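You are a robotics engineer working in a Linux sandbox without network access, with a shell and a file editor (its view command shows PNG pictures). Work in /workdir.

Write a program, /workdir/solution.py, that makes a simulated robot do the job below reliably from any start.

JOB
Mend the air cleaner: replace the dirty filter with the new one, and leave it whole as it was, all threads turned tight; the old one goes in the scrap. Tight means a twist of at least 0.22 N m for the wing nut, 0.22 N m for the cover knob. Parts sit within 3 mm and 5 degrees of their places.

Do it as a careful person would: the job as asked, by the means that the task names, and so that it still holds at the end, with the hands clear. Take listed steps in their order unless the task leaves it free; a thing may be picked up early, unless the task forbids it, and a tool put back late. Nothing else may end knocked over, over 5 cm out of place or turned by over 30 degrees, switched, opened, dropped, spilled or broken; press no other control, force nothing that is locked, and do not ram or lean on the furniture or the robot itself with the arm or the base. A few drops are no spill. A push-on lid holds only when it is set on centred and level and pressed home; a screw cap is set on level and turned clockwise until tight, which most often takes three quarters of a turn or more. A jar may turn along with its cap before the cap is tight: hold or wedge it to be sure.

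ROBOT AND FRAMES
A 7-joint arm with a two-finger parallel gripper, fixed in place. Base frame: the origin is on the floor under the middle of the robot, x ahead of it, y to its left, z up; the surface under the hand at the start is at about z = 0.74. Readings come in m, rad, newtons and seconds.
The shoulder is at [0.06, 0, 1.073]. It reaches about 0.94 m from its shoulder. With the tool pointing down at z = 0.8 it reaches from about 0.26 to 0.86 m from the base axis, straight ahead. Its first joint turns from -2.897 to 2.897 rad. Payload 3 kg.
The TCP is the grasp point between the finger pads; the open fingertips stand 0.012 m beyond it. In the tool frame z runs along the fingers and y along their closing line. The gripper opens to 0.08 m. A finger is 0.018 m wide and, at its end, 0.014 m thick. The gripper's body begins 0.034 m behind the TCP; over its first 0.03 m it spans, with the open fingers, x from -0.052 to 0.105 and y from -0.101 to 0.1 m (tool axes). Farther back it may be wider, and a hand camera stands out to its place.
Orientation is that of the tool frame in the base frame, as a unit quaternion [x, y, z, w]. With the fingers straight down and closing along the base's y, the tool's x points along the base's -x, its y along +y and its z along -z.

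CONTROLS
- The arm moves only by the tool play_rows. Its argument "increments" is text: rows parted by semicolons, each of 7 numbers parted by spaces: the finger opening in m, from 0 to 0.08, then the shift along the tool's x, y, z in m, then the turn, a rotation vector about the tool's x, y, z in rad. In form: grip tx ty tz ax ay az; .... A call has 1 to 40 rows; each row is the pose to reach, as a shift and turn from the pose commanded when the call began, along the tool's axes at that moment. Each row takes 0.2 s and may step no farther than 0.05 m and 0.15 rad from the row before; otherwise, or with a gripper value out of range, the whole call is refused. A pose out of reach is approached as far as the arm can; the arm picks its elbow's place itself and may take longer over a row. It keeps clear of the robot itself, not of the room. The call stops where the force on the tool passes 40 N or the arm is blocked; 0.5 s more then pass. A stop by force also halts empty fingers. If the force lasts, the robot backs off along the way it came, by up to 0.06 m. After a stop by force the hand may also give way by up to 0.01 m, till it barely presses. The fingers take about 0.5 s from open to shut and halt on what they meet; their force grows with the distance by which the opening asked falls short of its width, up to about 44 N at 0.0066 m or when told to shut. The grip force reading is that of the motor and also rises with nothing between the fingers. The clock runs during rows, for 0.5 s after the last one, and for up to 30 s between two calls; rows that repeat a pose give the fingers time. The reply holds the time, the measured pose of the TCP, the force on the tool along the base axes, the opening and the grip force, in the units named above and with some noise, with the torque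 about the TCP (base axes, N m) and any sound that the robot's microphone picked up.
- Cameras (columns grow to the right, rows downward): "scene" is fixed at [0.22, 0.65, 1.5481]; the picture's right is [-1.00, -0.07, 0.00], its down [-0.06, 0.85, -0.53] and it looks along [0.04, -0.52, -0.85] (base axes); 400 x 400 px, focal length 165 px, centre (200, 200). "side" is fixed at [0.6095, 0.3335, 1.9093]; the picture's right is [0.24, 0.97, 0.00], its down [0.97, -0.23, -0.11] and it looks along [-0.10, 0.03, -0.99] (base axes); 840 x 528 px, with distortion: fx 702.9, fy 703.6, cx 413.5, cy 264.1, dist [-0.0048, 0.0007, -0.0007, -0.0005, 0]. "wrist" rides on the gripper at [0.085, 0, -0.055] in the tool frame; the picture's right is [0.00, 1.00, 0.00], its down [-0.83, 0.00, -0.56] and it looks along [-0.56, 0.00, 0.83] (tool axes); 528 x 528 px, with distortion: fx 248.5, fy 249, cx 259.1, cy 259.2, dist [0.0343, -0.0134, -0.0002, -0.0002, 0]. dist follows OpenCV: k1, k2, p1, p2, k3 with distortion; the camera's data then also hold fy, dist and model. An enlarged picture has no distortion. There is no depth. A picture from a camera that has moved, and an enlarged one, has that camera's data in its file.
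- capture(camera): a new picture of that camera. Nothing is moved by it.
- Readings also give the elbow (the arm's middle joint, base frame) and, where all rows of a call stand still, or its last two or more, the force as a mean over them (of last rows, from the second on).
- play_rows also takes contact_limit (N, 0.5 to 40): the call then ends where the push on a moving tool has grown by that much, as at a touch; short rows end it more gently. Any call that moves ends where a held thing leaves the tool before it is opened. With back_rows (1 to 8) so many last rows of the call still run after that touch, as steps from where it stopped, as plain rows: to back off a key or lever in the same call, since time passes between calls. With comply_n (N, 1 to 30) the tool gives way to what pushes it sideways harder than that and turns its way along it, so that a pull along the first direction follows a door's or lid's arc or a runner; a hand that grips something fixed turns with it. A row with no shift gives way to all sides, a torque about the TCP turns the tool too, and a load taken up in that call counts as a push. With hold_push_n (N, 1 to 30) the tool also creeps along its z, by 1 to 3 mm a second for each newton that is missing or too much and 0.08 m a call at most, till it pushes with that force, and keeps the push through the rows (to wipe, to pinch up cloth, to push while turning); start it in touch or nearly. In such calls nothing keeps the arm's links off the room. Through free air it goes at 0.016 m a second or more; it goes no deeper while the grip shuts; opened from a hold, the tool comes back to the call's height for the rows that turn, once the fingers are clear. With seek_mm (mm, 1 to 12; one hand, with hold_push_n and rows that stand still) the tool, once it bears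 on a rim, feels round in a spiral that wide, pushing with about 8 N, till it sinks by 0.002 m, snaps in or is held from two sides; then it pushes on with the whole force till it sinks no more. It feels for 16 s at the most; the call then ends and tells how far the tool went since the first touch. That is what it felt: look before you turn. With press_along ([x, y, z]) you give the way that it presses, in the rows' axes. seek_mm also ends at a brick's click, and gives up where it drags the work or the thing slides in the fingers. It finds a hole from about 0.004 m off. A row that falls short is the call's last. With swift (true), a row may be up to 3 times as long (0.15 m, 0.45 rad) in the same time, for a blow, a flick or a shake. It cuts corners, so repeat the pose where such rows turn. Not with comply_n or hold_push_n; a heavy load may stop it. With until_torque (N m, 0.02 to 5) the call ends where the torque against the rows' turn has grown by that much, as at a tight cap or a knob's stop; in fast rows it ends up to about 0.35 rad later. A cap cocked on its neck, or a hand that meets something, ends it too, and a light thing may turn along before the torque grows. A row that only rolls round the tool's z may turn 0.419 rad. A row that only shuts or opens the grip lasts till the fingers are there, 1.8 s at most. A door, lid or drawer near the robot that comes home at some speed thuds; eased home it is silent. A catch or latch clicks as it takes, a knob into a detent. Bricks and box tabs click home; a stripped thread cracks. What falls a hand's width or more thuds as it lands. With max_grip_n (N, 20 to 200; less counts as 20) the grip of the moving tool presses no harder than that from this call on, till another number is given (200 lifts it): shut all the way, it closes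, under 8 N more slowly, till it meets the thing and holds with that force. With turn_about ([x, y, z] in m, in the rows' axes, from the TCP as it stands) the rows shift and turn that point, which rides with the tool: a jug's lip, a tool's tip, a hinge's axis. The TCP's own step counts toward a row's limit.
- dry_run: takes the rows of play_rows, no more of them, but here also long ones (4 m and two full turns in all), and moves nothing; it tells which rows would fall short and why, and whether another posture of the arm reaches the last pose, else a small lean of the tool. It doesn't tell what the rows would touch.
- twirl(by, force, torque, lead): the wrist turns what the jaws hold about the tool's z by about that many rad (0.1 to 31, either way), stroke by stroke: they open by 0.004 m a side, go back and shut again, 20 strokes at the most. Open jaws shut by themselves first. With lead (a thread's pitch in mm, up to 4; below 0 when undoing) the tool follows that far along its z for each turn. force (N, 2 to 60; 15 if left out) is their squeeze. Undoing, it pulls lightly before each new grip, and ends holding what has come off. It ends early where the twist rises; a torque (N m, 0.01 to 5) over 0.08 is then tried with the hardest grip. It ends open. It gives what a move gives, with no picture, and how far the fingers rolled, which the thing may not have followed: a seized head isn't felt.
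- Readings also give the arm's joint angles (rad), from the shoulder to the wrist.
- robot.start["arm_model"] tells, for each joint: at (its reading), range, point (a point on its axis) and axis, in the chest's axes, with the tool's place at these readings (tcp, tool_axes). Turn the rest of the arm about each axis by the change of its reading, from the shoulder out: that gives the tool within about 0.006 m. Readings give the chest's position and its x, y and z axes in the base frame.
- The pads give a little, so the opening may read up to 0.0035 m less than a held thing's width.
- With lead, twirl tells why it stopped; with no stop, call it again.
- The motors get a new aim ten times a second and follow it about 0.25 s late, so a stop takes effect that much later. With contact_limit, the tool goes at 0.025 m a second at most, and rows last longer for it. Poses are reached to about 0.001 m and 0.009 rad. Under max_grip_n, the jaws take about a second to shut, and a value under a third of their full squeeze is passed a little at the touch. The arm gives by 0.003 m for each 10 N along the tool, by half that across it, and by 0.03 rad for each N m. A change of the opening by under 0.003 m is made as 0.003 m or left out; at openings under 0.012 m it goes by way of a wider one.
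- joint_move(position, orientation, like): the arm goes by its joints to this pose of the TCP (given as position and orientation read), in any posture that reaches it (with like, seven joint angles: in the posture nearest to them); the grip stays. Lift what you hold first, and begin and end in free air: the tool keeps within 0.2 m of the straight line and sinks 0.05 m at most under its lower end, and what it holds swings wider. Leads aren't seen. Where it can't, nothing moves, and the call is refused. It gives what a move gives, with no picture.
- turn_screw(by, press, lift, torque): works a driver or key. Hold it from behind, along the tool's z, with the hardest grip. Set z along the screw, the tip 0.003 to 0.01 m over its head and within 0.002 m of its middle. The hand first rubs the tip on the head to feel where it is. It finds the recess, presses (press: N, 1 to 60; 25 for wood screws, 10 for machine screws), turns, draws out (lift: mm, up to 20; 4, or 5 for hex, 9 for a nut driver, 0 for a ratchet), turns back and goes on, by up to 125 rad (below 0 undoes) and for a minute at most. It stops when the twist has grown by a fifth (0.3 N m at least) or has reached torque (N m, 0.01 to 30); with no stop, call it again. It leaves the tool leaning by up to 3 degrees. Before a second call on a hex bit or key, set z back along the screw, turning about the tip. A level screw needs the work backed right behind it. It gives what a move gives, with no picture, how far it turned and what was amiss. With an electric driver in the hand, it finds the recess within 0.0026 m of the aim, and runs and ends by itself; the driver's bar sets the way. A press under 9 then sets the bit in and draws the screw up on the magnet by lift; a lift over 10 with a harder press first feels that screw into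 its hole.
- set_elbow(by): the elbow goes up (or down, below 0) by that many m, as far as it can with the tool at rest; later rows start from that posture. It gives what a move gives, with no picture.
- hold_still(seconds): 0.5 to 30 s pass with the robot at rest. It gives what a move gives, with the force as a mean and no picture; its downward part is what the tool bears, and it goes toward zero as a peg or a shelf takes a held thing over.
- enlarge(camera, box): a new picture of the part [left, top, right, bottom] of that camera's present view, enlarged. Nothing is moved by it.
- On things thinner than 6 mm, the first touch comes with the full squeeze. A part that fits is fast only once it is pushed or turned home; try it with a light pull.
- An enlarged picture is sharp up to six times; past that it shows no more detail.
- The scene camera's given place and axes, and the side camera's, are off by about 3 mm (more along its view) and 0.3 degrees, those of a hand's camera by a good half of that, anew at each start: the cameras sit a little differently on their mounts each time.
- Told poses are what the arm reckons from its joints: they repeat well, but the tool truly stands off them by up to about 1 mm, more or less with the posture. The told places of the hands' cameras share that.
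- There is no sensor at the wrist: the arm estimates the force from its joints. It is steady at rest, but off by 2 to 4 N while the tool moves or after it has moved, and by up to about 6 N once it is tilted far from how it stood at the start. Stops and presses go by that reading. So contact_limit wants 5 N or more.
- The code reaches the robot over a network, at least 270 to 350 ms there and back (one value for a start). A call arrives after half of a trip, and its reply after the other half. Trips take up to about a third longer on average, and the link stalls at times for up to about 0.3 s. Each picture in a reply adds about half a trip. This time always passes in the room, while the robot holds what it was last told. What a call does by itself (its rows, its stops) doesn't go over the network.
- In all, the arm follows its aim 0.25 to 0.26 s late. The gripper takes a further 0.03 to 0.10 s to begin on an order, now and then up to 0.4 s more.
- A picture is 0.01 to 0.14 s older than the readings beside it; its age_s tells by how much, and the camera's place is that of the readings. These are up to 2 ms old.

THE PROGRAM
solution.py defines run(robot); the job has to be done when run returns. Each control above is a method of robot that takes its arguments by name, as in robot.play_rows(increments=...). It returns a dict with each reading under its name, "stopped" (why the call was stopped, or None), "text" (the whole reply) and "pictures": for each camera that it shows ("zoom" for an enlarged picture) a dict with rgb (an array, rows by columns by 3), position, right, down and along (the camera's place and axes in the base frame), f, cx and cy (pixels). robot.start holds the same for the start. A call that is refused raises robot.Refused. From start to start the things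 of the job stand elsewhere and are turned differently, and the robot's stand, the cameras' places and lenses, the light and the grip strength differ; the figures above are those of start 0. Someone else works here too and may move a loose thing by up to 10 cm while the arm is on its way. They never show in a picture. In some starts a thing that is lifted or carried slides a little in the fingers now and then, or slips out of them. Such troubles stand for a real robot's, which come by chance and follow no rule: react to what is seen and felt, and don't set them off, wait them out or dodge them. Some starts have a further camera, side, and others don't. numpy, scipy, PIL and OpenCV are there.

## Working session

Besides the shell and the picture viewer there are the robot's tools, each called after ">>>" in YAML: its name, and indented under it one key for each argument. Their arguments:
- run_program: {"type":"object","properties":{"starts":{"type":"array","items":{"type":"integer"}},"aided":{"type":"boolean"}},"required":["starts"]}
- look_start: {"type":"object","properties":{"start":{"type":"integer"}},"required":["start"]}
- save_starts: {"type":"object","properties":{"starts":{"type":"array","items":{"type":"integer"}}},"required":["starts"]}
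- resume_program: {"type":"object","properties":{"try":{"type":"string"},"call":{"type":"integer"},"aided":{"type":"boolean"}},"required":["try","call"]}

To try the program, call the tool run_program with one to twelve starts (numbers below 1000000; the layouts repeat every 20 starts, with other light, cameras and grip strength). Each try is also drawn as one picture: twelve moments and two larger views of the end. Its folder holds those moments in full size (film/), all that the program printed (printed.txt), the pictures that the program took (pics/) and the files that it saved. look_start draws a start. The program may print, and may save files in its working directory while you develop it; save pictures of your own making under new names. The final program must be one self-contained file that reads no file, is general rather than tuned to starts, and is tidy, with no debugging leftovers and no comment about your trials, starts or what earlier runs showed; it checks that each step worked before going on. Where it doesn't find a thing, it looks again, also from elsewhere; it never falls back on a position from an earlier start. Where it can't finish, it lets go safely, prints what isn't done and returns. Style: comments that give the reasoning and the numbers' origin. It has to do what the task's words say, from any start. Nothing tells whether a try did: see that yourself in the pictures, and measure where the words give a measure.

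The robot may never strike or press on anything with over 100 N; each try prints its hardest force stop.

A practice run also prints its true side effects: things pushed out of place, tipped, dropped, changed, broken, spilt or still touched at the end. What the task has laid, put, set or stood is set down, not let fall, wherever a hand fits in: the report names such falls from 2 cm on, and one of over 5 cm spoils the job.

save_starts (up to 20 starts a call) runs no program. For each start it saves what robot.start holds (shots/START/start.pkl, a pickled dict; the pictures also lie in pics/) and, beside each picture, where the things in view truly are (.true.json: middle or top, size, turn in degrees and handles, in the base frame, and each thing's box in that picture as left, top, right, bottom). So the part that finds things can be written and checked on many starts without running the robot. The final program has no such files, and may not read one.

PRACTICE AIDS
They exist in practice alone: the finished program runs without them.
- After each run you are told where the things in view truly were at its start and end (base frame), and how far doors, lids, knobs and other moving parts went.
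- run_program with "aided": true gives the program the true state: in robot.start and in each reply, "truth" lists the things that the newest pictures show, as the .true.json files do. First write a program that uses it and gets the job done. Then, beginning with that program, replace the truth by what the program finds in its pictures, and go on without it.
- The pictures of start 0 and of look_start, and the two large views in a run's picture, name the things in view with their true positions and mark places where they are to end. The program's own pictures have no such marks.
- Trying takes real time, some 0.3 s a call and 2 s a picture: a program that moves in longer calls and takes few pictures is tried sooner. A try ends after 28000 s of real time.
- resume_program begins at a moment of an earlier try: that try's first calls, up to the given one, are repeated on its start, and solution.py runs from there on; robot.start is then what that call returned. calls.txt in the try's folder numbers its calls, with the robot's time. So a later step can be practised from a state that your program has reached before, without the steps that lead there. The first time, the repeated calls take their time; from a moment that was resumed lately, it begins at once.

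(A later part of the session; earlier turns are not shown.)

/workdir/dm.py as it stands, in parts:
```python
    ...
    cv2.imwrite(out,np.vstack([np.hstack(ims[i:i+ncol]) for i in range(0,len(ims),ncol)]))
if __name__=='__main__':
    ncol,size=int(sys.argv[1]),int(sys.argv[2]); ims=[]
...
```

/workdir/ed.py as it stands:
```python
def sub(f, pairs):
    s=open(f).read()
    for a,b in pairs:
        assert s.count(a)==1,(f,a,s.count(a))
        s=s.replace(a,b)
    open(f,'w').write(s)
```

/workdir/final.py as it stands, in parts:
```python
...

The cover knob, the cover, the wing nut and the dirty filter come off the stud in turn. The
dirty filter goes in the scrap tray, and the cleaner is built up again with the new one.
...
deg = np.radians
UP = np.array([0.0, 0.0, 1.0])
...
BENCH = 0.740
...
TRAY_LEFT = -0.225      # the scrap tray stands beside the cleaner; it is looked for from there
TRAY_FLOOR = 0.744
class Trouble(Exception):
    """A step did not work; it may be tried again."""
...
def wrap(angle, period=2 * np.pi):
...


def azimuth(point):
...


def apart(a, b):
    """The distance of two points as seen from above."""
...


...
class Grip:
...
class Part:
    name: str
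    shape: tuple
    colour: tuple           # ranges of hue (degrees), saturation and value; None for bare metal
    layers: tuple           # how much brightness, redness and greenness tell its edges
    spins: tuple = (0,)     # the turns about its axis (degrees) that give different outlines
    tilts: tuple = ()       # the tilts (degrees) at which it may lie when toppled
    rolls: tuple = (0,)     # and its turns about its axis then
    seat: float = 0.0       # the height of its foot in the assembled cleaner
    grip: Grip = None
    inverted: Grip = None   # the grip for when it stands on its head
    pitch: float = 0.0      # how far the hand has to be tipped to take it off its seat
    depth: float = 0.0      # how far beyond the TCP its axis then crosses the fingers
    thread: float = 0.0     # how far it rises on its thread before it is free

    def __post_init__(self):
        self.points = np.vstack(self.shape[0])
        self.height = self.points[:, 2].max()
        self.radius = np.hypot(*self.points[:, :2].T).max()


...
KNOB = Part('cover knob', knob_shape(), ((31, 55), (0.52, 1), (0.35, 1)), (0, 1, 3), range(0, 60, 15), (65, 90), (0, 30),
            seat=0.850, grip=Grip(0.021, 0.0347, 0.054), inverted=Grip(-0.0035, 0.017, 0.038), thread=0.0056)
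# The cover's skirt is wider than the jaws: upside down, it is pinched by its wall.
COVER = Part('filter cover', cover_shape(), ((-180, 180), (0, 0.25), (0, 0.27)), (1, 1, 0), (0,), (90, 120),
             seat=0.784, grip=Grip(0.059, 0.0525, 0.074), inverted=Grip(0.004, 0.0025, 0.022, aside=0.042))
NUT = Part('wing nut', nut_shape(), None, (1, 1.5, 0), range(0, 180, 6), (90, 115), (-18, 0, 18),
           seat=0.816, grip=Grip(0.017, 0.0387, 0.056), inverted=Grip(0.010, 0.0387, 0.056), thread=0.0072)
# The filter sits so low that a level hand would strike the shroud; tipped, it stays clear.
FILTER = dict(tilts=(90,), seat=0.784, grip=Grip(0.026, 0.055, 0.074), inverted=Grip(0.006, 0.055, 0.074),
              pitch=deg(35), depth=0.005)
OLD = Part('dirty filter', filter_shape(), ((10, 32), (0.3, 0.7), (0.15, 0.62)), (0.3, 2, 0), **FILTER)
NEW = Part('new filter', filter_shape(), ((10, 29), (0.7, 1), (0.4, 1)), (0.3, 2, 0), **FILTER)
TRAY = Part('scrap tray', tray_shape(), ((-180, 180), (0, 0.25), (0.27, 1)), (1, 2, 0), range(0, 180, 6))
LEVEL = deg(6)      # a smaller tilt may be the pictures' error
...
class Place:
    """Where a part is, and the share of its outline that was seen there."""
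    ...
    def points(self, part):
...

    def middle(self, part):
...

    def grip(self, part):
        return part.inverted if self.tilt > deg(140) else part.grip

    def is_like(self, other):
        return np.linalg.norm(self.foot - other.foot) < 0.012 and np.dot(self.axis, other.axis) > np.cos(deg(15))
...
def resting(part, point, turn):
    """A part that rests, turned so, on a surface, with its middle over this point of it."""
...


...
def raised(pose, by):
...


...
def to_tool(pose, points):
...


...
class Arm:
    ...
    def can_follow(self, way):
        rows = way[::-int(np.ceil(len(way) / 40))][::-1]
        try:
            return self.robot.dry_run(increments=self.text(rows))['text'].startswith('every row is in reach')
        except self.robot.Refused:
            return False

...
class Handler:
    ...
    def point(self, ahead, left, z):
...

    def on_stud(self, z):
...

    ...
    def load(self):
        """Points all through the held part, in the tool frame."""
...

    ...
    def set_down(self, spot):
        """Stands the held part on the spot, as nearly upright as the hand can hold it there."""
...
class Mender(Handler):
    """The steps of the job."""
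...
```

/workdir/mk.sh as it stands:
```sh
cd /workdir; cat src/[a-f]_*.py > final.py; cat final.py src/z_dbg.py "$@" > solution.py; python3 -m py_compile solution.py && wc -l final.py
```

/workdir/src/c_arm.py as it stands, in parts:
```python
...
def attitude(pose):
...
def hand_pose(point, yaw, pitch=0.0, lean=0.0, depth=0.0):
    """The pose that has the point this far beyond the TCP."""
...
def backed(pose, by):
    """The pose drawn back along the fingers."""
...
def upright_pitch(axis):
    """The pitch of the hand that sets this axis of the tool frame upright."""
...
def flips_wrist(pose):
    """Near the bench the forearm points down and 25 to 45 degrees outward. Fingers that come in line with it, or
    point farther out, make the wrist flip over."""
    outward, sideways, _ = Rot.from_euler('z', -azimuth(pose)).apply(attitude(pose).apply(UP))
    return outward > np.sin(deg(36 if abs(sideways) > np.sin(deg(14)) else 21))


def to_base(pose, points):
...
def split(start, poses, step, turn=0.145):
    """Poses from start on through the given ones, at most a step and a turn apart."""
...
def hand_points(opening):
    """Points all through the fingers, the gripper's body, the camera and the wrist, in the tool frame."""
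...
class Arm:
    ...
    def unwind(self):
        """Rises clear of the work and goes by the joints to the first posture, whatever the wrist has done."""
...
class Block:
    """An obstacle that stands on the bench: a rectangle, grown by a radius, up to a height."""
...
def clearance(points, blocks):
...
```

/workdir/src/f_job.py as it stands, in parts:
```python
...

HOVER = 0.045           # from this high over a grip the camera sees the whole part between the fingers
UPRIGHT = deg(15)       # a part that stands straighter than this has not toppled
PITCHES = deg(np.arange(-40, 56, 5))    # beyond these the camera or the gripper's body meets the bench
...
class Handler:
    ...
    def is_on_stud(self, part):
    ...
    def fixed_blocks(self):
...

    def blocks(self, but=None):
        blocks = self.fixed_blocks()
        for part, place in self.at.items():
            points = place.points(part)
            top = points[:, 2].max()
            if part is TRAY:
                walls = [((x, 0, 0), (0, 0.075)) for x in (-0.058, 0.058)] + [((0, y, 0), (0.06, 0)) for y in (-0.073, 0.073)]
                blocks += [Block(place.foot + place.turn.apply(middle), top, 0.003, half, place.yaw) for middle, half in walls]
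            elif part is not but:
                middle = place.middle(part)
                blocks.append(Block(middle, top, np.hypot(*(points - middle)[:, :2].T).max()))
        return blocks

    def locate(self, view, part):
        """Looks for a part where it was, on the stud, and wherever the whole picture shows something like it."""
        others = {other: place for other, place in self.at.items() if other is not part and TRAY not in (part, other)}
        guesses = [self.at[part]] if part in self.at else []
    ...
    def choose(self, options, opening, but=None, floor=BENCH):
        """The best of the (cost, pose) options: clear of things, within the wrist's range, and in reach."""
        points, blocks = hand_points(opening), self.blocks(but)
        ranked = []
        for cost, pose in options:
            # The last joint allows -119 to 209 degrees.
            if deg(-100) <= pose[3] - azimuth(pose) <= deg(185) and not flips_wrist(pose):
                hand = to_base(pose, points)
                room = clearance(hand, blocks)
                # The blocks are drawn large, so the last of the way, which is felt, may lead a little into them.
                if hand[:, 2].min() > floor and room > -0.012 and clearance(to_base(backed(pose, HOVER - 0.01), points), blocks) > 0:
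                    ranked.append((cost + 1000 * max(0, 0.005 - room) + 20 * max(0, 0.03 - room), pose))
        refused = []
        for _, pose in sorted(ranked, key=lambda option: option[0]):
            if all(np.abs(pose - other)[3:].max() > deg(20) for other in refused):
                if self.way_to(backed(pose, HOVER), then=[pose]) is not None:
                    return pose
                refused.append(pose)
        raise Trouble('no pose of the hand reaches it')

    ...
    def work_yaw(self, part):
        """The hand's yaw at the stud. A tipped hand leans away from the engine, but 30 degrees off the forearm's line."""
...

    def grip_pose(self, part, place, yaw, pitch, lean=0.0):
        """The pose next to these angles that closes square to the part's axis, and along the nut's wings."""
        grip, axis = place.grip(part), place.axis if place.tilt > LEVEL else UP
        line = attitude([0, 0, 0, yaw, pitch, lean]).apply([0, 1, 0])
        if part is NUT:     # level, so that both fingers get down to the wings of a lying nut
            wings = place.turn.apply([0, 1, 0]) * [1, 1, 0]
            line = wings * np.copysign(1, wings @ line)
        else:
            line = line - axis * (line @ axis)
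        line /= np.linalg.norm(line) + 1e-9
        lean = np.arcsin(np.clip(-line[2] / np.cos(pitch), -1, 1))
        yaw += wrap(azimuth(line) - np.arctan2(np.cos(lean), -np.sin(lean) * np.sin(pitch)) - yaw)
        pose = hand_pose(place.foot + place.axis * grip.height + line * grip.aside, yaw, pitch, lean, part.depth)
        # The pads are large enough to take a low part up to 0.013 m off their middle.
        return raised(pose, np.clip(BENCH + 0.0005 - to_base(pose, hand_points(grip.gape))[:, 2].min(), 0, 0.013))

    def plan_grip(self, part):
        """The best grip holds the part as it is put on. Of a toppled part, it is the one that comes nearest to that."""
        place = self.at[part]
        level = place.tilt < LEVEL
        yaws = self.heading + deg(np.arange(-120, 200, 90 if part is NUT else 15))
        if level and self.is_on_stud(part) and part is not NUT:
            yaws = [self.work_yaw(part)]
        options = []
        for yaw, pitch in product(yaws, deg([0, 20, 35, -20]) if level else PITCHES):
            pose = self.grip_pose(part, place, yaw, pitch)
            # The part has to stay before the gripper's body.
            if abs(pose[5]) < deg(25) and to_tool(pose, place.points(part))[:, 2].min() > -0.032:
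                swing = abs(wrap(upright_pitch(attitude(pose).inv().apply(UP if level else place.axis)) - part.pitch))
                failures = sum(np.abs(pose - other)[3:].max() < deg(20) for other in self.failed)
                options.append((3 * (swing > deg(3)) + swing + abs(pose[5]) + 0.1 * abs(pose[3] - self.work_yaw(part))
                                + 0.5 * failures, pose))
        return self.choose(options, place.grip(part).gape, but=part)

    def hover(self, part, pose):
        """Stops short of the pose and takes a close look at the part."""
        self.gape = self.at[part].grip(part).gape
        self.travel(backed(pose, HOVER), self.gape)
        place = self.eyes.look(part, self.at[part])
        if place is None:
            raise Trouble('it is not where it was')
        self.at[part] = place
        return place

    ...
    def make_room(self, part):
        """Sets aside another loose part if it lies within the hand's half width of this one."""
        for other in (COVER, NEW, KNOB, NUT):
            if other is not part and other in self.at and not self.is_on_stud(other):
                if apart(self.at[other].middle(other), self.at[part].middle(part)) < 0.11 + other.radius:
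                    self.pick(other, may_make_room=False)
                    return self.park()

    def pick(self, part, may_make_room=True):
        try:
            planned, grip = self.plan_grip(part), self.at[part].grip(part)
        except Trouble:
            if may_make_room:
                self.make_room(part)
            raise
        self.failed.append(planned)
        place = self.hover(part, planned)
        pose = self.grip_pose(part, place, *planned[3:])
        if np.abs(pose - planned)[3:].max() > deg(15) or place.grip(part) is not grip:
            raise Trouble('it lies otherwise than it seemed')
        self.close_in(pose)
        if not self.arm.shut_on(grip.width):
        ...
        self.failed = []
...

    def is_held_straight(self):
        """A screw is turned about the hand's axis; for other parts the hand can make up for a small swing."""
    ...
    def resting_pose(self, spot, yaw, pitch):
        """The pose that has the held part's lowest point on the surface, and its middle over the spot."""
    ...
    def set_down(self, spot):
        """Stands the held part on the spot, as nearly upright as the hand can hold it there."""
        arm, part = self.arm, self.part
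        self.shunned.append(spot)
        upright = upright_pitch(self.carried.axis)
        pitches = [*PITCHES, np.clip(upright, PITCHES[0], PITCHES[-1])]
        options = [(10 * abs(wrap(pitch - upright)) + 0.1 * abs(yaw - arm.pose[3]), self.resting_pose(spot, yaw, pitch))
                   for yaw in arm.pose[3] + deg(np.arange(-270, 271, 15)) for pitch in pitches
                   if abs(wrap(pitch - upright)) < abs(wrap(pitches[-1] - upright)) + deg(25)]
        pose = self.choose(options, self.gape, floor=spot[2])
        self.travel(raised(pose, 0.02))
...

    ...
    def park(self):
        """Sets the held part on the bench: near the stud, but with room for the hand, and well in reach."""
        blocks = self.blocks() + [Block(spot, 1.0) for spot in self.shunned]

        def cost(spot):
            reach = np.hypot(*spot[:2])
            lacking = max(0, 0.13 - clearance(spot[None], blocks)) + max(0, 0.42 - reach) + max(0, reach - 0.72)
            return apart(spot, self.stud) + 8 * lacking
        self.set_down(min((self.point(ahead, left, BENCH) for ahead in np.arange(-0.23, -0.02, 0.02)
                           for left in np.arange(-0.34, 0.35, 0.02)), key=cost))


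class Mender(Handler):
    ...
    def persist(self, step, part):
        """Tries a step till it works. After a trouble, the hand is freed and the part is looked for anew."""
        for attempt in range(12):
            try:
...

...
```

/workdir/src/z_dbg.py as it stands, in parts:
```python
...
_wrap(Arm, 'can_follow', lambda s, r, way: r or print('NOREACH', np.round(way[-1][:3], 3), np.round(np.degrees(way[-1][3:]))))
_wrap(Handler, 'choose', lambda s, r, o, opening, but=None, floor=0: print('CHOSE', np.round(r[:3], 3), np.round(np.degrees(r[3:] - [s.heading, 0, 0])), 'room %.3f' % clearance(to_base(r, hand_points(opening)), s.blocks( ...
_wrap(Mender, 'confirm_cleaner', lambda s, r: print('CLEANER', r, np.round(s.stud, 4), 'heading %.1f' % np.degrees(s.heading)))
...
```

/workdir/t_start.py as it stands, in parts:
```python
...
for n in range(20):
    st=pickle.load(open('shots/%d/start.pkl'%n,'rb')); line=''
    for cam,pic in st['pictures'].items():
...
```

```bash
cd /workdir && cat > /tmp/e3.py <<'EOF'
from ed import sub
sub('src/b_parts.py', [
("""    def grip(self, part):
        return part.inverted if self.tilt > deg(140) else part.grip

""", ""),
("    inverted: Grip = None   # the grip for when it stands on its head\n", "    from_foot: Grip = None  # the grip of a hand that has to come from the side of its foot\n"),
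("inverted=Grip(-0.0035", "from_foot=Grip(-0.0035"),
("inverted=Grip(0.004", "from_foot=Grip(0.004"),
("inverted=Grip(0.010", "from_foot=Grip(0.010"),
("inverted=Grip(0.006", "from_foot=Grip(0.006"),
("# The cover's skirt is wider than the jaws: upside down, it is pinched by its wall.", "# The cover's skirt is wider than the jaws: from that side, it is pinched by its wall."),
])
sub('src/c_arm.py', [("down and 25 to 45 degrees outward", "down and 20 to 45 degrees outward")])
sub('src/f_job.py', [
("HOVER = 0.045 ", "TRIES = 12              # for each step\nHOVER = 0.045 "),
("for attempt in range(12):", "for attempt in range(TRIES):"),
("""    def blocks(self, but=None):
        blocks = self.fixed_blocks()
""", """    def loose_blocks(self, but=None):
        blocks = []
"""),
("""                blocks.append(Block(middle, top, np.hypot(*(points - middle)[:, :2].T).max()))
        return blocks
""", """                blocks.append(Block(middle, top, np.hypot(*(points - middle)[:, :2].T).max()))
        return blocks

    def blocks(self):
        return self.fixed_blocks() + self.loose_blocks()
"""),
("""        points, blocks = hand_points(opening), self.blocks(but)
        ranked = []
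        for cost, pose in options:
            # The last joint allows -119 to 209 degrees.
            if deg(-100) <= pose[3] - azimuth(pose) <= deg(185) and not flips_wrist(pose):
                hand = to_base(pose, points)
                room = clearance(hand, blocks)
                # The blocks are drawn large, so the last of the way, which is felt, may lead a little into them.
                if hand[:, 2].min() > floor and room > -0.012 and clearance(to_base(backed(pose, HOVER - 0.01), points), blocks) > 0:
                    ranked.append((cost + 1000 * max(0, 0.005 - room) + 20 * max(0, 0.03 - room), pose))
""", """        points, fixed, loose = hand_points(opening), self.fixed_blocks(), self.loose_blocks(but)
        ranked = []
        for cost, pose in options:
            hand, near = to_base(pose, points), to_base(backed(pose, HOVER - 0.01), points)
            if deg(-100) <= pose[3] - azimuth(pose) <= deg(185) and hand[:, 2].min() > floor:    # the last joint's range
                room = clearance(hand, fixed + loose)
                # The fixed blocks are drawn large, so the last of the way, which is felt, may lead a little into them.
                if room > -0.012 and clearance(hand, loose) > -0.001 and clearance(near, fixed + loose) > 0:
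                    ranked.append((cost + 10 * flips_wrist(pose) + 1000 * max(0, 0.005 - room) + 20 * max(0, 0.03 - room), pose))
"""),
("""    def grip_pose(self, part, place, yaw, pitch, lean=0.0):
        \"\"\"The pose next to these angles that closes square to the part's axis, and along the nut's wings.\"\"\"
        grip, axis = place.grip(part), place.axis if place.tilt > LEVEL else UP
        line = attitude([0, 0, 0, yaw, pitch, lean]).apply([0, 1, 0])
""", """    def grip_for(self, part, pose):
        return part.from_foot if attitude(pose).apply(UP) @ self.at[part].axis > np.cos(deg(62)) else part.grip

    def grip_pose(self, part, grip, yaw, pitch, lean=0.0):
        \"\"\"The pose next to these angles that closes square to the part's axis, and along the nut's wings.\"\"\"
        place = self.at[part]
        axis = place.axis if place.tilt > LEVEL else UP
        line = attitude([0, 0, 0, yaw, pitch, lean]).apply([0, 1, 0])
"""),
("""            pose = self.grip_pose(part, place, yaw, pitch)
""", """            pose = self.grip_pose(part, part.grip, yaw, pitch)
            pose = self.grip_pose(part, self.grip_for(part, pose), *pose[3:])
"""),
("        return self.choose(options, place.grip(part).gape, but=part)\n", "        return self.choose(options, part.grip.gape, but=part)\n"),
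("        self.gape = self.at[part].grip(part).gape\n", "        self.gape = self.grip_for(part, pose).gape\n"),
("""        for other in (COVER, NEW, KNOB, NUT):
            if other is not part and other in self.at and not self.is_on_stud(other):
                if apart(self.at[other].middle(other), self.at[part].middle(part)) < 0.11 + other.radius:
                    self.pick(other, may_make_room=False)
                    return self.park()
""", """        gaps = {other: apart(place.middle(other), self.at[part].middle(part)) - other.radius
                for other, place in self.at.items() if other not in (part, OLD, TRAY) and not self.is_on_stud(other)}
        if gaps and min(gaps.values()) < 0.105:
            self.pick(min(gaps, key=gaps.get), may_make_room=False)
            self.park()
"""),
("Sets aside another loose part if it lies within", "Sets aside the nearest loose part if it lies within"),
("            planned, grip = self.plan_grip(part), self.at[part].grip(part)\n", "            planned = self.plan_grip(part)\n"),
("""        place = self.hover(part, planned)
        pose = self.grip_pose(part, place, *planned[3:])
        if np.abs(pose - planned)[3:].max() > deg(15) or place.grip(part) is not grip:
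""", """        grip, axis = self.grip_for(part, planned), self.at[part].axis
        place = self.hover(part, planned)
        pose = self.grip_pose(part, grip, *planned[3:])
        if np.abs(pose - planned)[3:].max() > deg(15) or place.axis @ axis < np.cos(deg(30)):
"""),
("""                return
            self.park()
        raise Trouble('it cannot be taken straight')
""", """                return
            self.park()
            self.arm.unwind()
        raise Trouble('it cannot be taken straight')
"""),
("""        \"\"\"Stands the held part on the spot, as nearly upright as the hand can hold it there.\"\"\"
""", """        \"\"\"Stands the held part on the spot, as nearly upright as the hand can hold it there.

        A part that will still lie is laid across the arm's direction, where the hand can be tipped both ways.\"\"\"
"""),
("""        pitches = [*PITCHES, np.clip(upright, PITCHES[0], PITCHES[-1])]
        options = [(10 * abs(wrap(pitch - upright)) + 0.1 * abs(yaw - arm.pose[3]), self.resting_pose(spot, yaw, pitch))
                   for yaw in arm.pose[3] + deg(np.arange(-270, 271, 15)) for pitch in pitches
                   if abs(wrap(pitch - upright)) < abs(wrap(pitches[-1] - upright)) + deg(25)]
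""", """        tilts = {pitch: abs(wrap(pitch - upright)) for pitch in [*PITCHES, np.clip(upright, PITCHES[0], PITCHES[-1])]}
        options = [(10 * tilt + 0.1 * abs(yaw - arm.pose[3]) + 3 * (tilt > UPRIGHT) * abs(np.cos(yaw - azimuth(spot))),
                    self.resting_pose(spot, yaw, pitch))
                   for yaw in arm.pose[3] + deg(np.arange(-270, 271, 15))
                   for pitch, tilt in tilts.items() if tilt < min(tilts.values()) + deg(25)]
"""),
("""        \"\"\"Sets the held part on the bench: near the stud, but with room for the hand, and well in reach.\"\"\"
        blocks = self.blocks() + [Block(spot, 1.0) for spot in self.shunned]

        def cost(spot):
            reach = np.hypot(*spot[:2])
            lacking = max(0, 0.13 - clearance(spot[None], blocks)) + max(0, 0.42 - reach) + max(0, reach - 0.72)
""", """        \"\"\"Sets the held part on the bench: near the stud, but with room for the hand, and well in reach.

        Nearer than 0.48 m, a level hand is in line with the forearm. A part that may topple needs reach to spare.\"\"\"
        blocks = self.blocks() + [Block(spot, 1.0) for spot in self.shunned]
        far = 0.72 if abs(upright_pitch(self.carried.axis) - self.part.pitch) < UPRIGHT else 0.62

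        def cost(spot):
            reach = np.hypot(*spot[:2])
            lacking = max(0, 0.13 - clearance(spot[None], blocks)) + max(0, 0.48 - reach) + max(0, reach - far)
"""),
])
sub('src/z_dbg.py', [("s.blocks(but))))", "s.fixed_blocks() + s.loose_blocks(but))))")])
EOF
python3 /tmp/e3.py && sh mk.sh && grep -h CHOSE -A1 runs/028*/printed.txt | grep -A1 "room 0.000" | cut -c1-120 | head; grep -n "\.grip(" final.py
```

```text
1477 final.py
CHOSE [0.572 0.202 0.814] [150.  35.   0.] room 0.000
    368.8 [0.5723 0.2019 0.8591] [146.7  35.    0. ]  -> [0.5725, 0.2019, 0.8598] F [-2.3, 2.3, 1.6] Tz -0.1 g 0.0558 0.
--
CHOSE [0.368 0.512 0.814] [150.  35.   0.] room 0.000
    373.8 [0.3679 0.5116 0.8591] [193.7  35.    0. ]  -> [0.3682, 0.5116, 0.8594] F [0.8, 0.2, 0.3] Tz -0.37 g 0.0558 0.
--
CHOSE [0.403 0.546 0.814] [150.  35.   0.] room 0.000
    374.6 [0.4034 0.5464 0.8591] [195.2  35.    0. ]  -> [0.4028, 0.5472, 0.8594] F [-0.4, 0.2, -0.1] Tz 0.34 g 0.0558 0
--
CHOSE [0.404 0.618 0.814] [150.  35.   0.] room 0.000
```

```bash
cd /workdir && cat > t_plan.py <<'EOF'
import pickle,time,sys
exec(open('final.py').read())
np.set_printoptions(suppress=True,linewidth=200)
class R:
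    class Refused(Exception): pass
    def __init__(s,n): s.start=pickle.load(open('shots/%d/start.pkl'%n,'rb'))
    def dry_run(s,**k): return {'text':'every row is in reach'}
import json
def make(n):
    m=Mender(R(n)); T=json.load(open('shots/%d/pics/000_scene.true.json'%n)) if 0 else None
    return m
import glob
def truth(n):
    out={}
    for f in glob.glob('shots/%d/**/*.true.json'%n,recursive=True):
        d=json.load(open(f)); d=d['things'] if isinstance(d,dict) else d
        for t in d: out[t['name']]=t
    return out
def setup(n):
    m=make(n); T=truth(n); c=T['cover knob'].get('centre') or T['cover knob']['middle']
    m.stud=np.array(c); m.heading=deg(T['cover knob'].get('yaw',0)+90)
    m.at={part: Place(m.on_stud(part.seat), Rot.identity()) for part in (OLD, NUT, COVER, KNOB)}
    m.at[TRAY] = Place(m.point(0, TRAY_LEFT, BENCH), Rot.from_euler('z', m.heading))
    m.at[NEW]=Place(np.r_[T['filter']['centre'][:2],BENCH],Rot.identity())
    return m
def room(m,pose,part): h=to_base(pose,hand_points(part.grip.gape)); return '%.3f/%.3f'%(clearance(h,m.fixed_blocks()),clearance(h,m.loose_blocks(part)))
def grab(m,part,pose):
    pl=m.at.pop(part); m.part=part; m.carried=Place(to_tool(pose,pl.foot),attitude(pose).inv()*pl.turn); m.arm.pose=pose; m.arm.held=.03; m.gape=m.grip_for.__func__(type('x',(),{'at':{part:pl}}),part,pose).gape
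class Done(Exception): pass
def put(m,f):
    def tr(pose,*a): m.arm.pose=raised(pose,-.02); raise Done
    m.travel=tr
    try: f()
    except Done: pass
    m.shunned=[]; h=m.arm.pose; m.arm.held=None
    m.at[m.part]=Place(to_base(h,m.carried.foot),attitude(h)*m.carried.turn); return h
if __name__=='__main__':
  for n in range(20):
    m=setup(n); L=['%2d r%.2f'%(n,np.hypot(*m.stud[:2]))]
    for part in (KNOB,COVER,NUT,OLD):
        p=m.plan_grip(part); L.append('|'+room(m,p,part)); grab(m,part,p)
        h=put(m,m.park if part is not OLD else lambda:m.set_down(np.r_[m.at[TRAY].foot[:2],TRAY_FLOOR]))
        L.append('r%.2f %s'%(np.hypot(*h[:2]),np.round(np.degrees([h[3]-m.heading,h[4]])).astype(int)))
    for part in (NEW,NUT,COVER,KNOB):
        p=m.plan_grip(part); L.append('|%s r%.2f %.3f'%(np.round(np.degrees([p[3]-m.heading,p[4]])).astype(int),np.hypot(*p[:2]),clearance(to_base(p,hand_points(.06)),m.fixed_blocks()+m.loose_blocks(part)))); m.at[part]=Place(m.on_stud(part.seat), Rot.identity())
    print(' '.join(L).replace('0.','.'))
EOF
ls shots/0 shots/0/* | head; time python3 t_plan.py
```

```text
shots/0/start.pkl

shots/0:
pics
start.pkl

shots/0/pics:
000_scene.json
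000_scene.png
000_scene.true.json
 0 r.61 |.023/.009 r.55 [0 0] |.017/.015 r.70 [0 0] |.007/.005 r.56 [0 0] |-.003/.030 r.57 [150  35] |[165  35] r.51 .019 |[0 0] r.56 .045 |[0 0] r.70 .068 |[0 0] r.55 .045
 1 r.78 |.023/.009 r.61 [0 0] |.017/.015 r.61 [0 0] |.008/.002 r.56 [165  35] |-.003/.054 r.80 [-45  35] |[135  35] r.67 .037 |[-15   0] r.56 .031 |[0 0] r.61 .068 |[0 0] r.61 .067
 2 r.58 |.023/.009 r.48 [0 0] |.017/.015 r.62 [0 0] |.007/.005 r.48 [-15   0] |-.003/.047 r.59 [-45  35] |[135  35] r.63 .018 |[-15   0] r.48 .033 |[0 0] r.62 .068 |[0 0] r.48 .065
 3 r.69 |.023/.009 r.51 [0 0] |.017/.015 r.50 [0 0] |.008/.002 r.49 [120  35] |-.003/.054 r.68 [-45  35] |[120  35] r.65 .034 |[-60   0] r.49 .022 |[0 0] r.50 .068 |[0 0] r.51 .067
 4 r.63 |.023/.009 r.71 [0 0] |.017/.015 r.48 [0 0] |.008/.002 r.59 [135  35] |-.003/.013 r.64 [-45  35] |[150  35] r.56 .042 |[-45   0] r.59 .069 |[0 0] r.48 .054 |[0 0] r.71 .088
 5 r.68 |.023/.009 r.51 [0 0] |.017/.015 r.72 [0 0] |.008/.002 r.50 [120  35] |-.003/.054 r.69 [-45  35] |[165  35] r.57 .027 |[-60   0] r.50 .022 |[0 0] r.72 .102 |[0 0] r.51 .067
 6 r.74 |.023/.009 r.56 [0 0] |.017/.015 r.63 [0 0] |.008/.002 r.54 [120  35] |-.003/.047 r.73 [-45  35] |[120  35] r.79 .014 |[-60   0] r.54 .022 |[0 0] r.63 .062 |[0 0] r.56 .067
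 7 r.63 |.023/.009 r.52 [0 0] |.017/.015 r.65 [0 0] |.008/.002 r.48 [150  35] |-.003/.047 r.65 [-45  35] |[165  35] r.69 .012 |[-30   0] r.48 .018 |[0 0] r.65 .068 |[0 0] r.52 .045
 8 r.69 |.023/.009 r.51 [0 0] |.017/.015 r.55 [0 0] |.008/.002 r.49 [120  35] |-.003/.054 r.68 [-45  35] |[120  35] r.68 .049 |[-60   0] r.49 .022 |[0 0] r.55 .068 |[0 0] r.51 .067
 9 r.68 |.023/.009 r.51 [0 0] |.017/.015 r.69 [0 0] |.008/.002 r.52 [120  35] |-.003/.036 r.70 [-45  35] |[165  35] r.54 .040 |[-60   0] r.52 .022 |[0 0] r.69 .049 |[0 0] r.51 .058
10 r.63 |.023/.009 r.54 [0 0] |.017/.015 r.69 [0 0] |.008/.002 r.52 [135  35] |-.003/.035 r.64 [-45  35] |[150  35] r.53 .015 |[-45   0] r.52 .066 |[0 0] r.69 .068 |[0 0] r.54 .045
11 r.79 |.023/.009 r.59 [0 0] |.017/.015 r.71 [0 0] |.008/.002 r.60 [135  35] |-.003/.046 r.78 [-45  35] |[135  35] r.71 .014 |[-45   0] r.60 .029 |[0 0] r.71 .088 |[0 0] r.59 .075
12 r.59 |.023/.009 r.65 [0 0] |.017/.015 r.53 [0 0] |.007/.005 r.70 [0 0] |-.003/.050 r.58 [-45  35] |[120  35] r.50 .020 |[0 0] r.70 .026 |[0 0] r.53 .090 |[0 0] r.65 .049
13 r.73 |.023/.009 r.63 [0 0] |.017/.015 r.55 [0 0] |.008/.002 r.60 [135  35] |-.003/.055 r.74 [-45  35] |[150  35] r.54 .038 |[-45   0] r.60 .086 |[0 0] r.55 .077 |[0 0] r.63 .045
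14 r.78 |.023/.009 r.68 [0 0] |.017/.015 r.59 [0 0] |.008/.002 r.59 [15 35] |-.003/.030 r.79 [-45  35] |[-90  35] r.72 .005 |[15  0] r.59 .030 |[0 0] r.59 .068 |[0 0] r.68 .045
15 r.75 |.023/.009 r.57 [0 0] |.017/.015 r.65 [0 0] |.008/.002 r.54 [120  35] |-.003/.047 r.72 [150  35] |[165  35] r.81 .008 |[-60   0] r.54 .022 |[0 0] r.65 .062 |[0 0] r.57 .067
16 r.78 |.023/.009 r.61 [0 0] |.017/.015 r.60 [0 0] |.008/.002 r.60 [120  35] |-.003/.054 r.79 [-45  35] |[105  35] r.75 .033 |[-60   0] r.60 .022 |[0 0] r.60 .068 |[0 0] r.61 .067
17 r.68 |.023/.009 r.57 [0 0] |.017/.015 r.51 [0 0] |.008/.002 r.52 [90 35] |-.003/.024 r.70 [-45  35] |[150  35] r.73 .034 |[-90   0] r.52 .028 |[0 0] r.51 .067 |[0 0] r.57 .045
18 r.64 |.023/.009 r.50 [0 0] |.017/.015 r.60 [0 0] |.008/.002 r.48 [135  35] |-.003/.045 r.63 [-45  35] |[150  35] r.67 .022 |[-45   0] r.48 .015 |[0 0] r.60 .068 |[0 0] r.50 .071
19 r.64 |.023/.009 r.68 [0 0] |.017/.015 r.53 [0 0] |.008/.002 r.47 [120  35] |-.003/.055 r.63 [-45  35] |[90 35] r.47 .020 |[-60   0] r.47 .030 |[0 0] r.53 .090 |[0 0] r.68 .032
real	0m47.858s
user	0m45.273s
sys	0m0.312s
```

```bash
cd /workdir && for d in runs/028*; do grep -A40 "STEP take_off dirty" $d/printed.txt | grep -E "CHOSE|NOREACH" | tr '\n' ' '; echo; done; cat > /tmp/x.py <<'EOF'
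exec(open('t_plan.py').read().split("if __name__")[0])
for n in (1,2,5):
    m=setup(n)
    for part in (KNOB,COVER,NUT): m.at.pop(part)
    p=m.plan_grip(OLD); grab(m,OLD,p); spot=np.r_[m.at[TRAY].foot[:2],TRAY_FLOOR]
    for y in range(-60,181,15):
        q=m.resting_pose(spot,m.heading+deg(y),deg(35)); h=to_base(q,hand_points(.074))
        print(n,y,'%.0f'%np.degrees(q[3]-azimuth(q)),flips_wrist(q),'%.3f %.3f'%(clearance(h,m.fixed_blocks()),clearance(h,m.loose_blocks())),end=' | ')
    print()
EOF
python3 /tmp/x.py
```

```text
CHOSE [0.572 0.202 0.814] [150.  35.   0.] room 0.000 CHOSE [ 0.561 -0.023  0.777] [150.  30.   0.] room 0.010 CHOSE [0.488 0.136 0.766] [165.  35.   0.] room 0.011 
CHOSE [0.368 0.512 0.814] [150.  35.   0.] room 0.000 CHOSE [0.527 0.348 0.776] [30. 30.  0.] room 0.010 CHOSE [0.176 0.528 0.766] [165.  35.   0.] room 0.022 
CHOSE [0.403 0.546 0.814] [150.  35.   0.] room 0.000 CHOSE [0.565 0.392 0.776] [30. 30.  0.] room 0.006 CHOSE [0.204 0.538 0.767] [150.  35.   0.] room 0.036 
CHOSE [0.404 0.618 0.814] [150.  35.   0.] room 0.000 CHOSE [0.566 0.462 0.777] [-45.  30.   0.] room 0.007 CHOSE [0.28  0.739 0.768] [120.  35.   0.] room 0.016 
CHOSE [0.369 0.582 0.814] [150.  35.   0.] room 0.000 CHOSE [0.525 0.419 0.776] [30. 30.  0.] room 0.009 CHOSE [0.101 0.674 0.768] [120.  35.   0.] room 0.039 

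1 -60 -47 False 0.021 0.002 | 1 -45 -32 False 0.012 0.008 | 1 -30 -17 False 0.000 0.009 | 1 -15 -2 False 0.000 0.009 | 1 0 13 False 0.000 0.009 | 1 15 28 False 0.000 0.009 | 1 30 43 False 0.000 0.009 | 1 45 58 False 0.000 0.008 | 1 60 73 False 0.005 0.002 | 1 75 88 False 0.000 -0.001 | 1 90 103 False 0.006 -0.000 | 1 105 118 False 0.000 -0.001 | 1 120 133 False 0.000 0.002 | 1 135 148 False 0.002 0.008 | 1 150 163 True 0.014 0.009 | 1 165 178 True 0.025 0.009 | 1 180 193 True 0.045 0.009 | 
2 -60 -48 False 0.021 0.002 | 2 -45 -33 False 0.012 0.008 | 2 -30 -18 False 0.000 0.009 | 2 -15 -3 False 0.000 0.009 | 2 0 12 False 0.000 0.009 | 2 15 27 False 0.000 0.009 | 2 30 42 False 0.000 0.009 | 2 45 57 False 0.000 0.008 | 2 60 72 False 0.005 0.002 | 2 75 87 False 0.000 -0.001 | 2 90 102 False 0.006 0.000 | 2 105 117 False 0.000 -0.001 | 2 120 132 False 0.000 0.002 | 2 135 147 False 0.002 0.008 | 2 150 162 True 0.014 0.009 | 2 165 177 True 0.025 0.009 | 2 180 192 True 0.045 0.009 | 
5 -60 -49 False 0.021 0.002 | 5 -45 -34 False 0.012 0.008 | 5 -30 -19 False 0.000 0.009 | 5 -15 -4 False 0.000 0.009 | 5 0 10 False 0.000 0.009 | 5 15 25 False 0.000 0.009 | 5 30 40 False 0.000 0.009 | 5 45 55 False 0.000 0.008 | 5 60 70 False 0.005 0.002 | 5 75 85 False 0.000 -0.001 | 5 90 100 False 0.006 -0.000 | 5 105 115 False 0.000 -0.001 | 5 120 130 False 0.000 0.002 | 5 135 145 False 0.002 0.008 | 5 150 160 True 0.014 0.009 | 5 165 175 True 0.025 0.009 | 5 180 191 True 0.045 0.009 | 
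```

```bash
cd /workdir && python3 - <<'EOF'
import pickle
d=pickle.load(open('/workdir/shots/0/start.pkl','rb')); 
m=d['arm_model']
for k,v in m.items():
    if isinstance(v,list) and isinstance(v[0],dict):
        for j in v: print(j)
    else: print(k,v)
EOF
```

```text
at [0.27646, -0.54035, 0.04049, 2.38377, 0.02217, 1.29818, 0.30404]
range [[-2.86234, 2.86234], [-1.72788, 1.72788], [-2.86234, 2.86234], [0.10472, 3.03687], [-2.86234, 2.86234], [-0.57596, 3.12414], [-3.64774, 2.07694]]
point [[0.06, 0.0, 0.0], [0.06, 0.0, 0.0], [-0.0964, -0.0444, 0.271], [-0.0293, -0.0219, 0.3134], [0.344, 0.0977, 0.2893], [0.344, 0.0977, 0.2893], [0.4279, 0.1242, 0.1823]]
axis [[0.0, 0.0, 1.0], [-0.273, 0.962, 0.0], [-0.495, -0.1405, 0.8575], [-0.3061, 0.9518, -0.0208], [0.9184, 0.2895, -0.2695], [-0.3005, 0.9538, 0.0006], [-0.0004, 0.0005, -1.0]]
slides [False, False, False, False, False, False, False]
tcp [0.4279, 0.1242, 0.0823]
tool_axes [[-1.0, -0.0011, 0.0004], [-0.0011, 1.0, 0.0005], [-0.0004, 0.0005, -1.0]]
```

```bash
cd /workdir && cat > t_cover.py <<'EOF'
exec(open('t_plan.py').read().split("if __name__")[0])
from multiprocessing import Pool
from collections import Counter
def reach(p):
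    z=attitude(p).apply(UP); w=p[:3]-.207*z-[.06,0,1.073]; a=w@z; b=np.linalg.norm(w-a*z)
    return np.hypot(a,b-.088)<.712
def settle(part,pl):
    t=np.degrees(pl.tilt); d=azimuth(pl.axis)
    t={COVER:0 if t<50 else 119 if t<140 else 180, KNOB:0 if t<27 else 56 if t<75 else 90 if t<130 else 180}.get(part,0 if t<45 else 90 if t<135 else 180)
    return resting(part,np.r_[pl.middle(part)[:2],BENCH],Rot.from_euler('ZY',[d,deg(t)]))
def case(k):
    rng=np.random.default_rng(k); n=k%20; m=setup(n); part={'c':COVER,'f':NEW,'k':KNOB}[sys.argv[1]]
    m.way_to=lambda g,then=(): [] if all(map(reach,[g,*then])) else None
    for q in {COVER:[KNOB],NEW:[KNOB,COVER,NUT],KNOB:[]}[part]:
        p=hand_pose(m.on_stud(q.seat+q.grip.height),m.heading); grab(m,q,p); put(m,m.park)
    m.at.pop(part)
    if part is NEW: m.at.pop(OLD)
    while 1:
        a,l=rng.uniform(-.22,.02),rng.uniform(-.2,.2); tilt=rng.choice({COVER:[119,119,180],NEW:[90,90,180],KNOB:[56,90,180]}[part])
        pl=resting(part,m.point(a,l,BENCH),Rot.from_euler('ZY',[rng.uniform(0,6.28),deg(tilt)]))
        if clearance(pl.points(part),m.blocks())>.003: break
    m.at[part]=pl; L=['%d (%.2f %.2f) r%.2f t%d d%.0f'%(n,a,l,np.hypot(*pl.foot[:2]),tilt,np.degrees(wrap(azimuth(pl.axis)-azimuth(pl.foot))))]
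    for i in range(6):
        try:
            try: p=m.plan_grip(part)
            except Trouble:
                keep=m.at; m.at={q:v for q,v in keep.items() if q in(part,TRAY) or m.is_on_stud(q)}
                p=m.plan_grip(part); L.append('ROOM')
            L.append('F'*int(flips_wrist(p))+'%s%.0f'%('foot' if m.grip_for(part,p) is part.from_foot else '',np.degrees(p[4]))); grab(m,part,p)
            if m.is_held_straight(): return i,' '.join(L)
            h=put(m,m.park); L.append('F'*int(flips_wrist(h))+'>%.0f(%.0f)'%(np.degrees(h[4]),np.degrees(m.at[part].tilt))); m.at[part]=settle(part,m.at[part])
        except Trouble as e: return 'nopose%d'%i,' '.join(L)
    return 'loop',' '.join(L)
with Pool(8) as P: Rs=P.map(case,range(int(sys.argv[2])))
print(Counter(r[0] for r in Rs),'flips',sum('F' in r[1] for r in Rs),'room',sum('ROOM' in r[1] for r in Rs))
for r in Rs:
    if isinstance(r[0],str) or r[0]>3: print(*r)
EOF
nproc; time python3 t_cover.py c 120; time python3 t_cover.py f 80
```

```text
2
Counter({2: 72, 1: 47, 4: 1}) flips 0 room 1
4 7 (-0.12 -0.15) r0.51 t119 d76 foot-20 >-40(99) foot-20 >-40(99) foot-20 >-40(99) -40 >55(23) 0
Counter({2: 41, 1: 30, 'nopose0': 5, 'loop': 3, 3: 1}) flips 1 room 3
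loop 2 (-0.13 -0.12) r0.44 t180 d-122 foot-40 >40(100) 10 >45(55) 10 >45(55) 10 >45(55) 10 >45(55) 10 >45(55)
nopose0 11 (0.02 0.08) r0.81 t90 d15
nopose0 17 (-0.05 0.06) r0.65 t90 d-163
loop 2 (-0.20 0.19) r0.48 t180 d-124 foot-25 >40(115) 10 >45(55) 10 >45(55) 10 >45(55) 10 >45(55) 10 >45(55)
nopose0 5 (-0.08 0.01) r0.61 t90 d-125
nopose0 11 (-0.03 -0.11) r0.75 t90 d-119
loop 2 (-0.07 0.10) r0.54 t180 d82 foot-20 >40(120) 10 >45(55) 10 >45(55) 10 >45(55) 10 >45(55) 10 >45(55)
nopose0 18 (-0.01 -0.11) r0.60 t90 d-8
real	1m31.347s
user	2m59.707s
sys	0m0.580s

real	1m56.710s
user	3m50.467s
sys	0m0.446s
```

```bash
cd /workdir && cat > /tmp/e4.py <<'EOF'
from ed import sub
sub('src/f_job.py', [
("""        \"\"\"The best grip holds the part as it is put on. Of a toppled part, it is the one that comes nearest to that.\"\"\"
""", """        \"\"\"The best grip holds the part as it is put on. The next best lets it be set down most nearly upright.\"\"\"
"""),
("""                swing = abs(wrap(upright_pitch(attitude(pose).inv().apply(UP if level else place.axis)) - part.pitch))
                failures = sum(np.abs(pose - other)[3:].max() < deg(20) for other in self.failed)
                options.append((3 * (swing > deg(3)) + swing + abs(pose[5]) + 0.1 * abs(pose[3] - self.work_yaw(part))
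                                + 0.5 * failures, pose))
""", """                upright = upright_pitch(attitude(pose).inv().apply(UP if level else place.axis))
                swing, tilt_left = abs(wrap(upright - part.pitch)), abs(upright - np.clip(upright, PITCHES[1], PITCHES[-2]))
                failures = sum(np.abs(pose - other)[3:].max() < deg(20) for other in self.failed)
                options.append((3 * (swing > deg(3)) + 0.3 * swing + 3 * tilt_left + abs(pose[5])
                                + 0.1 * abs(pose[3] - self.work_yaw(part)) + 0.5 * failures, pose))
"""),
])
EOF
python3 /tmp/e4.py && sh mk.sh && python3 t_cover.py f 60; python3 t_cover.py k 40;  python3 t_cover.py c 40
```

```text
1478 final.py
Counter({2: 34, 1: 22, 'nopose0': 4}) flips 1 room 3
nopose0 11 (0.02 0.08) r0.81 t90 d15
nopose0 17 (-0.05 0.06) r0.65 t90 d-163
nopose0 5 (-0.08 0.01) r0.61 t90 d-125
nopose0 11 (-0.03 -0.11) r0.75 t90 d-119
Counter({1: 19, 2: 17, 0: 3, 'nopose0': 1}) flips 0 room 0
nopose0 17 (-0.05 0.06) r0.64 t56 d-163
Counter({2: 24, 1: 16}) flips 0 room 0
```

```bash
cd /workdir && cat > t_quiet.py <<'EOF'

_run = run
def run(robot):
    import builtins
    L = []; p = builtins.print
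    def pr(*a, **k):
        p(*a, **k)
        if a and isinstance(a[0], str) and a[0].startswith(('cover knob:', 'filter cover:', 'wing nut:', 'new filter:', 'dirty filter:', 'The air', 'Stopped')): L.append(a[0][:90])
    globals()['print'] = pr
    _run(robot)
    p(' ' * 1400); p(' / '.join(L))
EOF
sh mk.sh t_quiet.py
```

```text
1478 final.py
```

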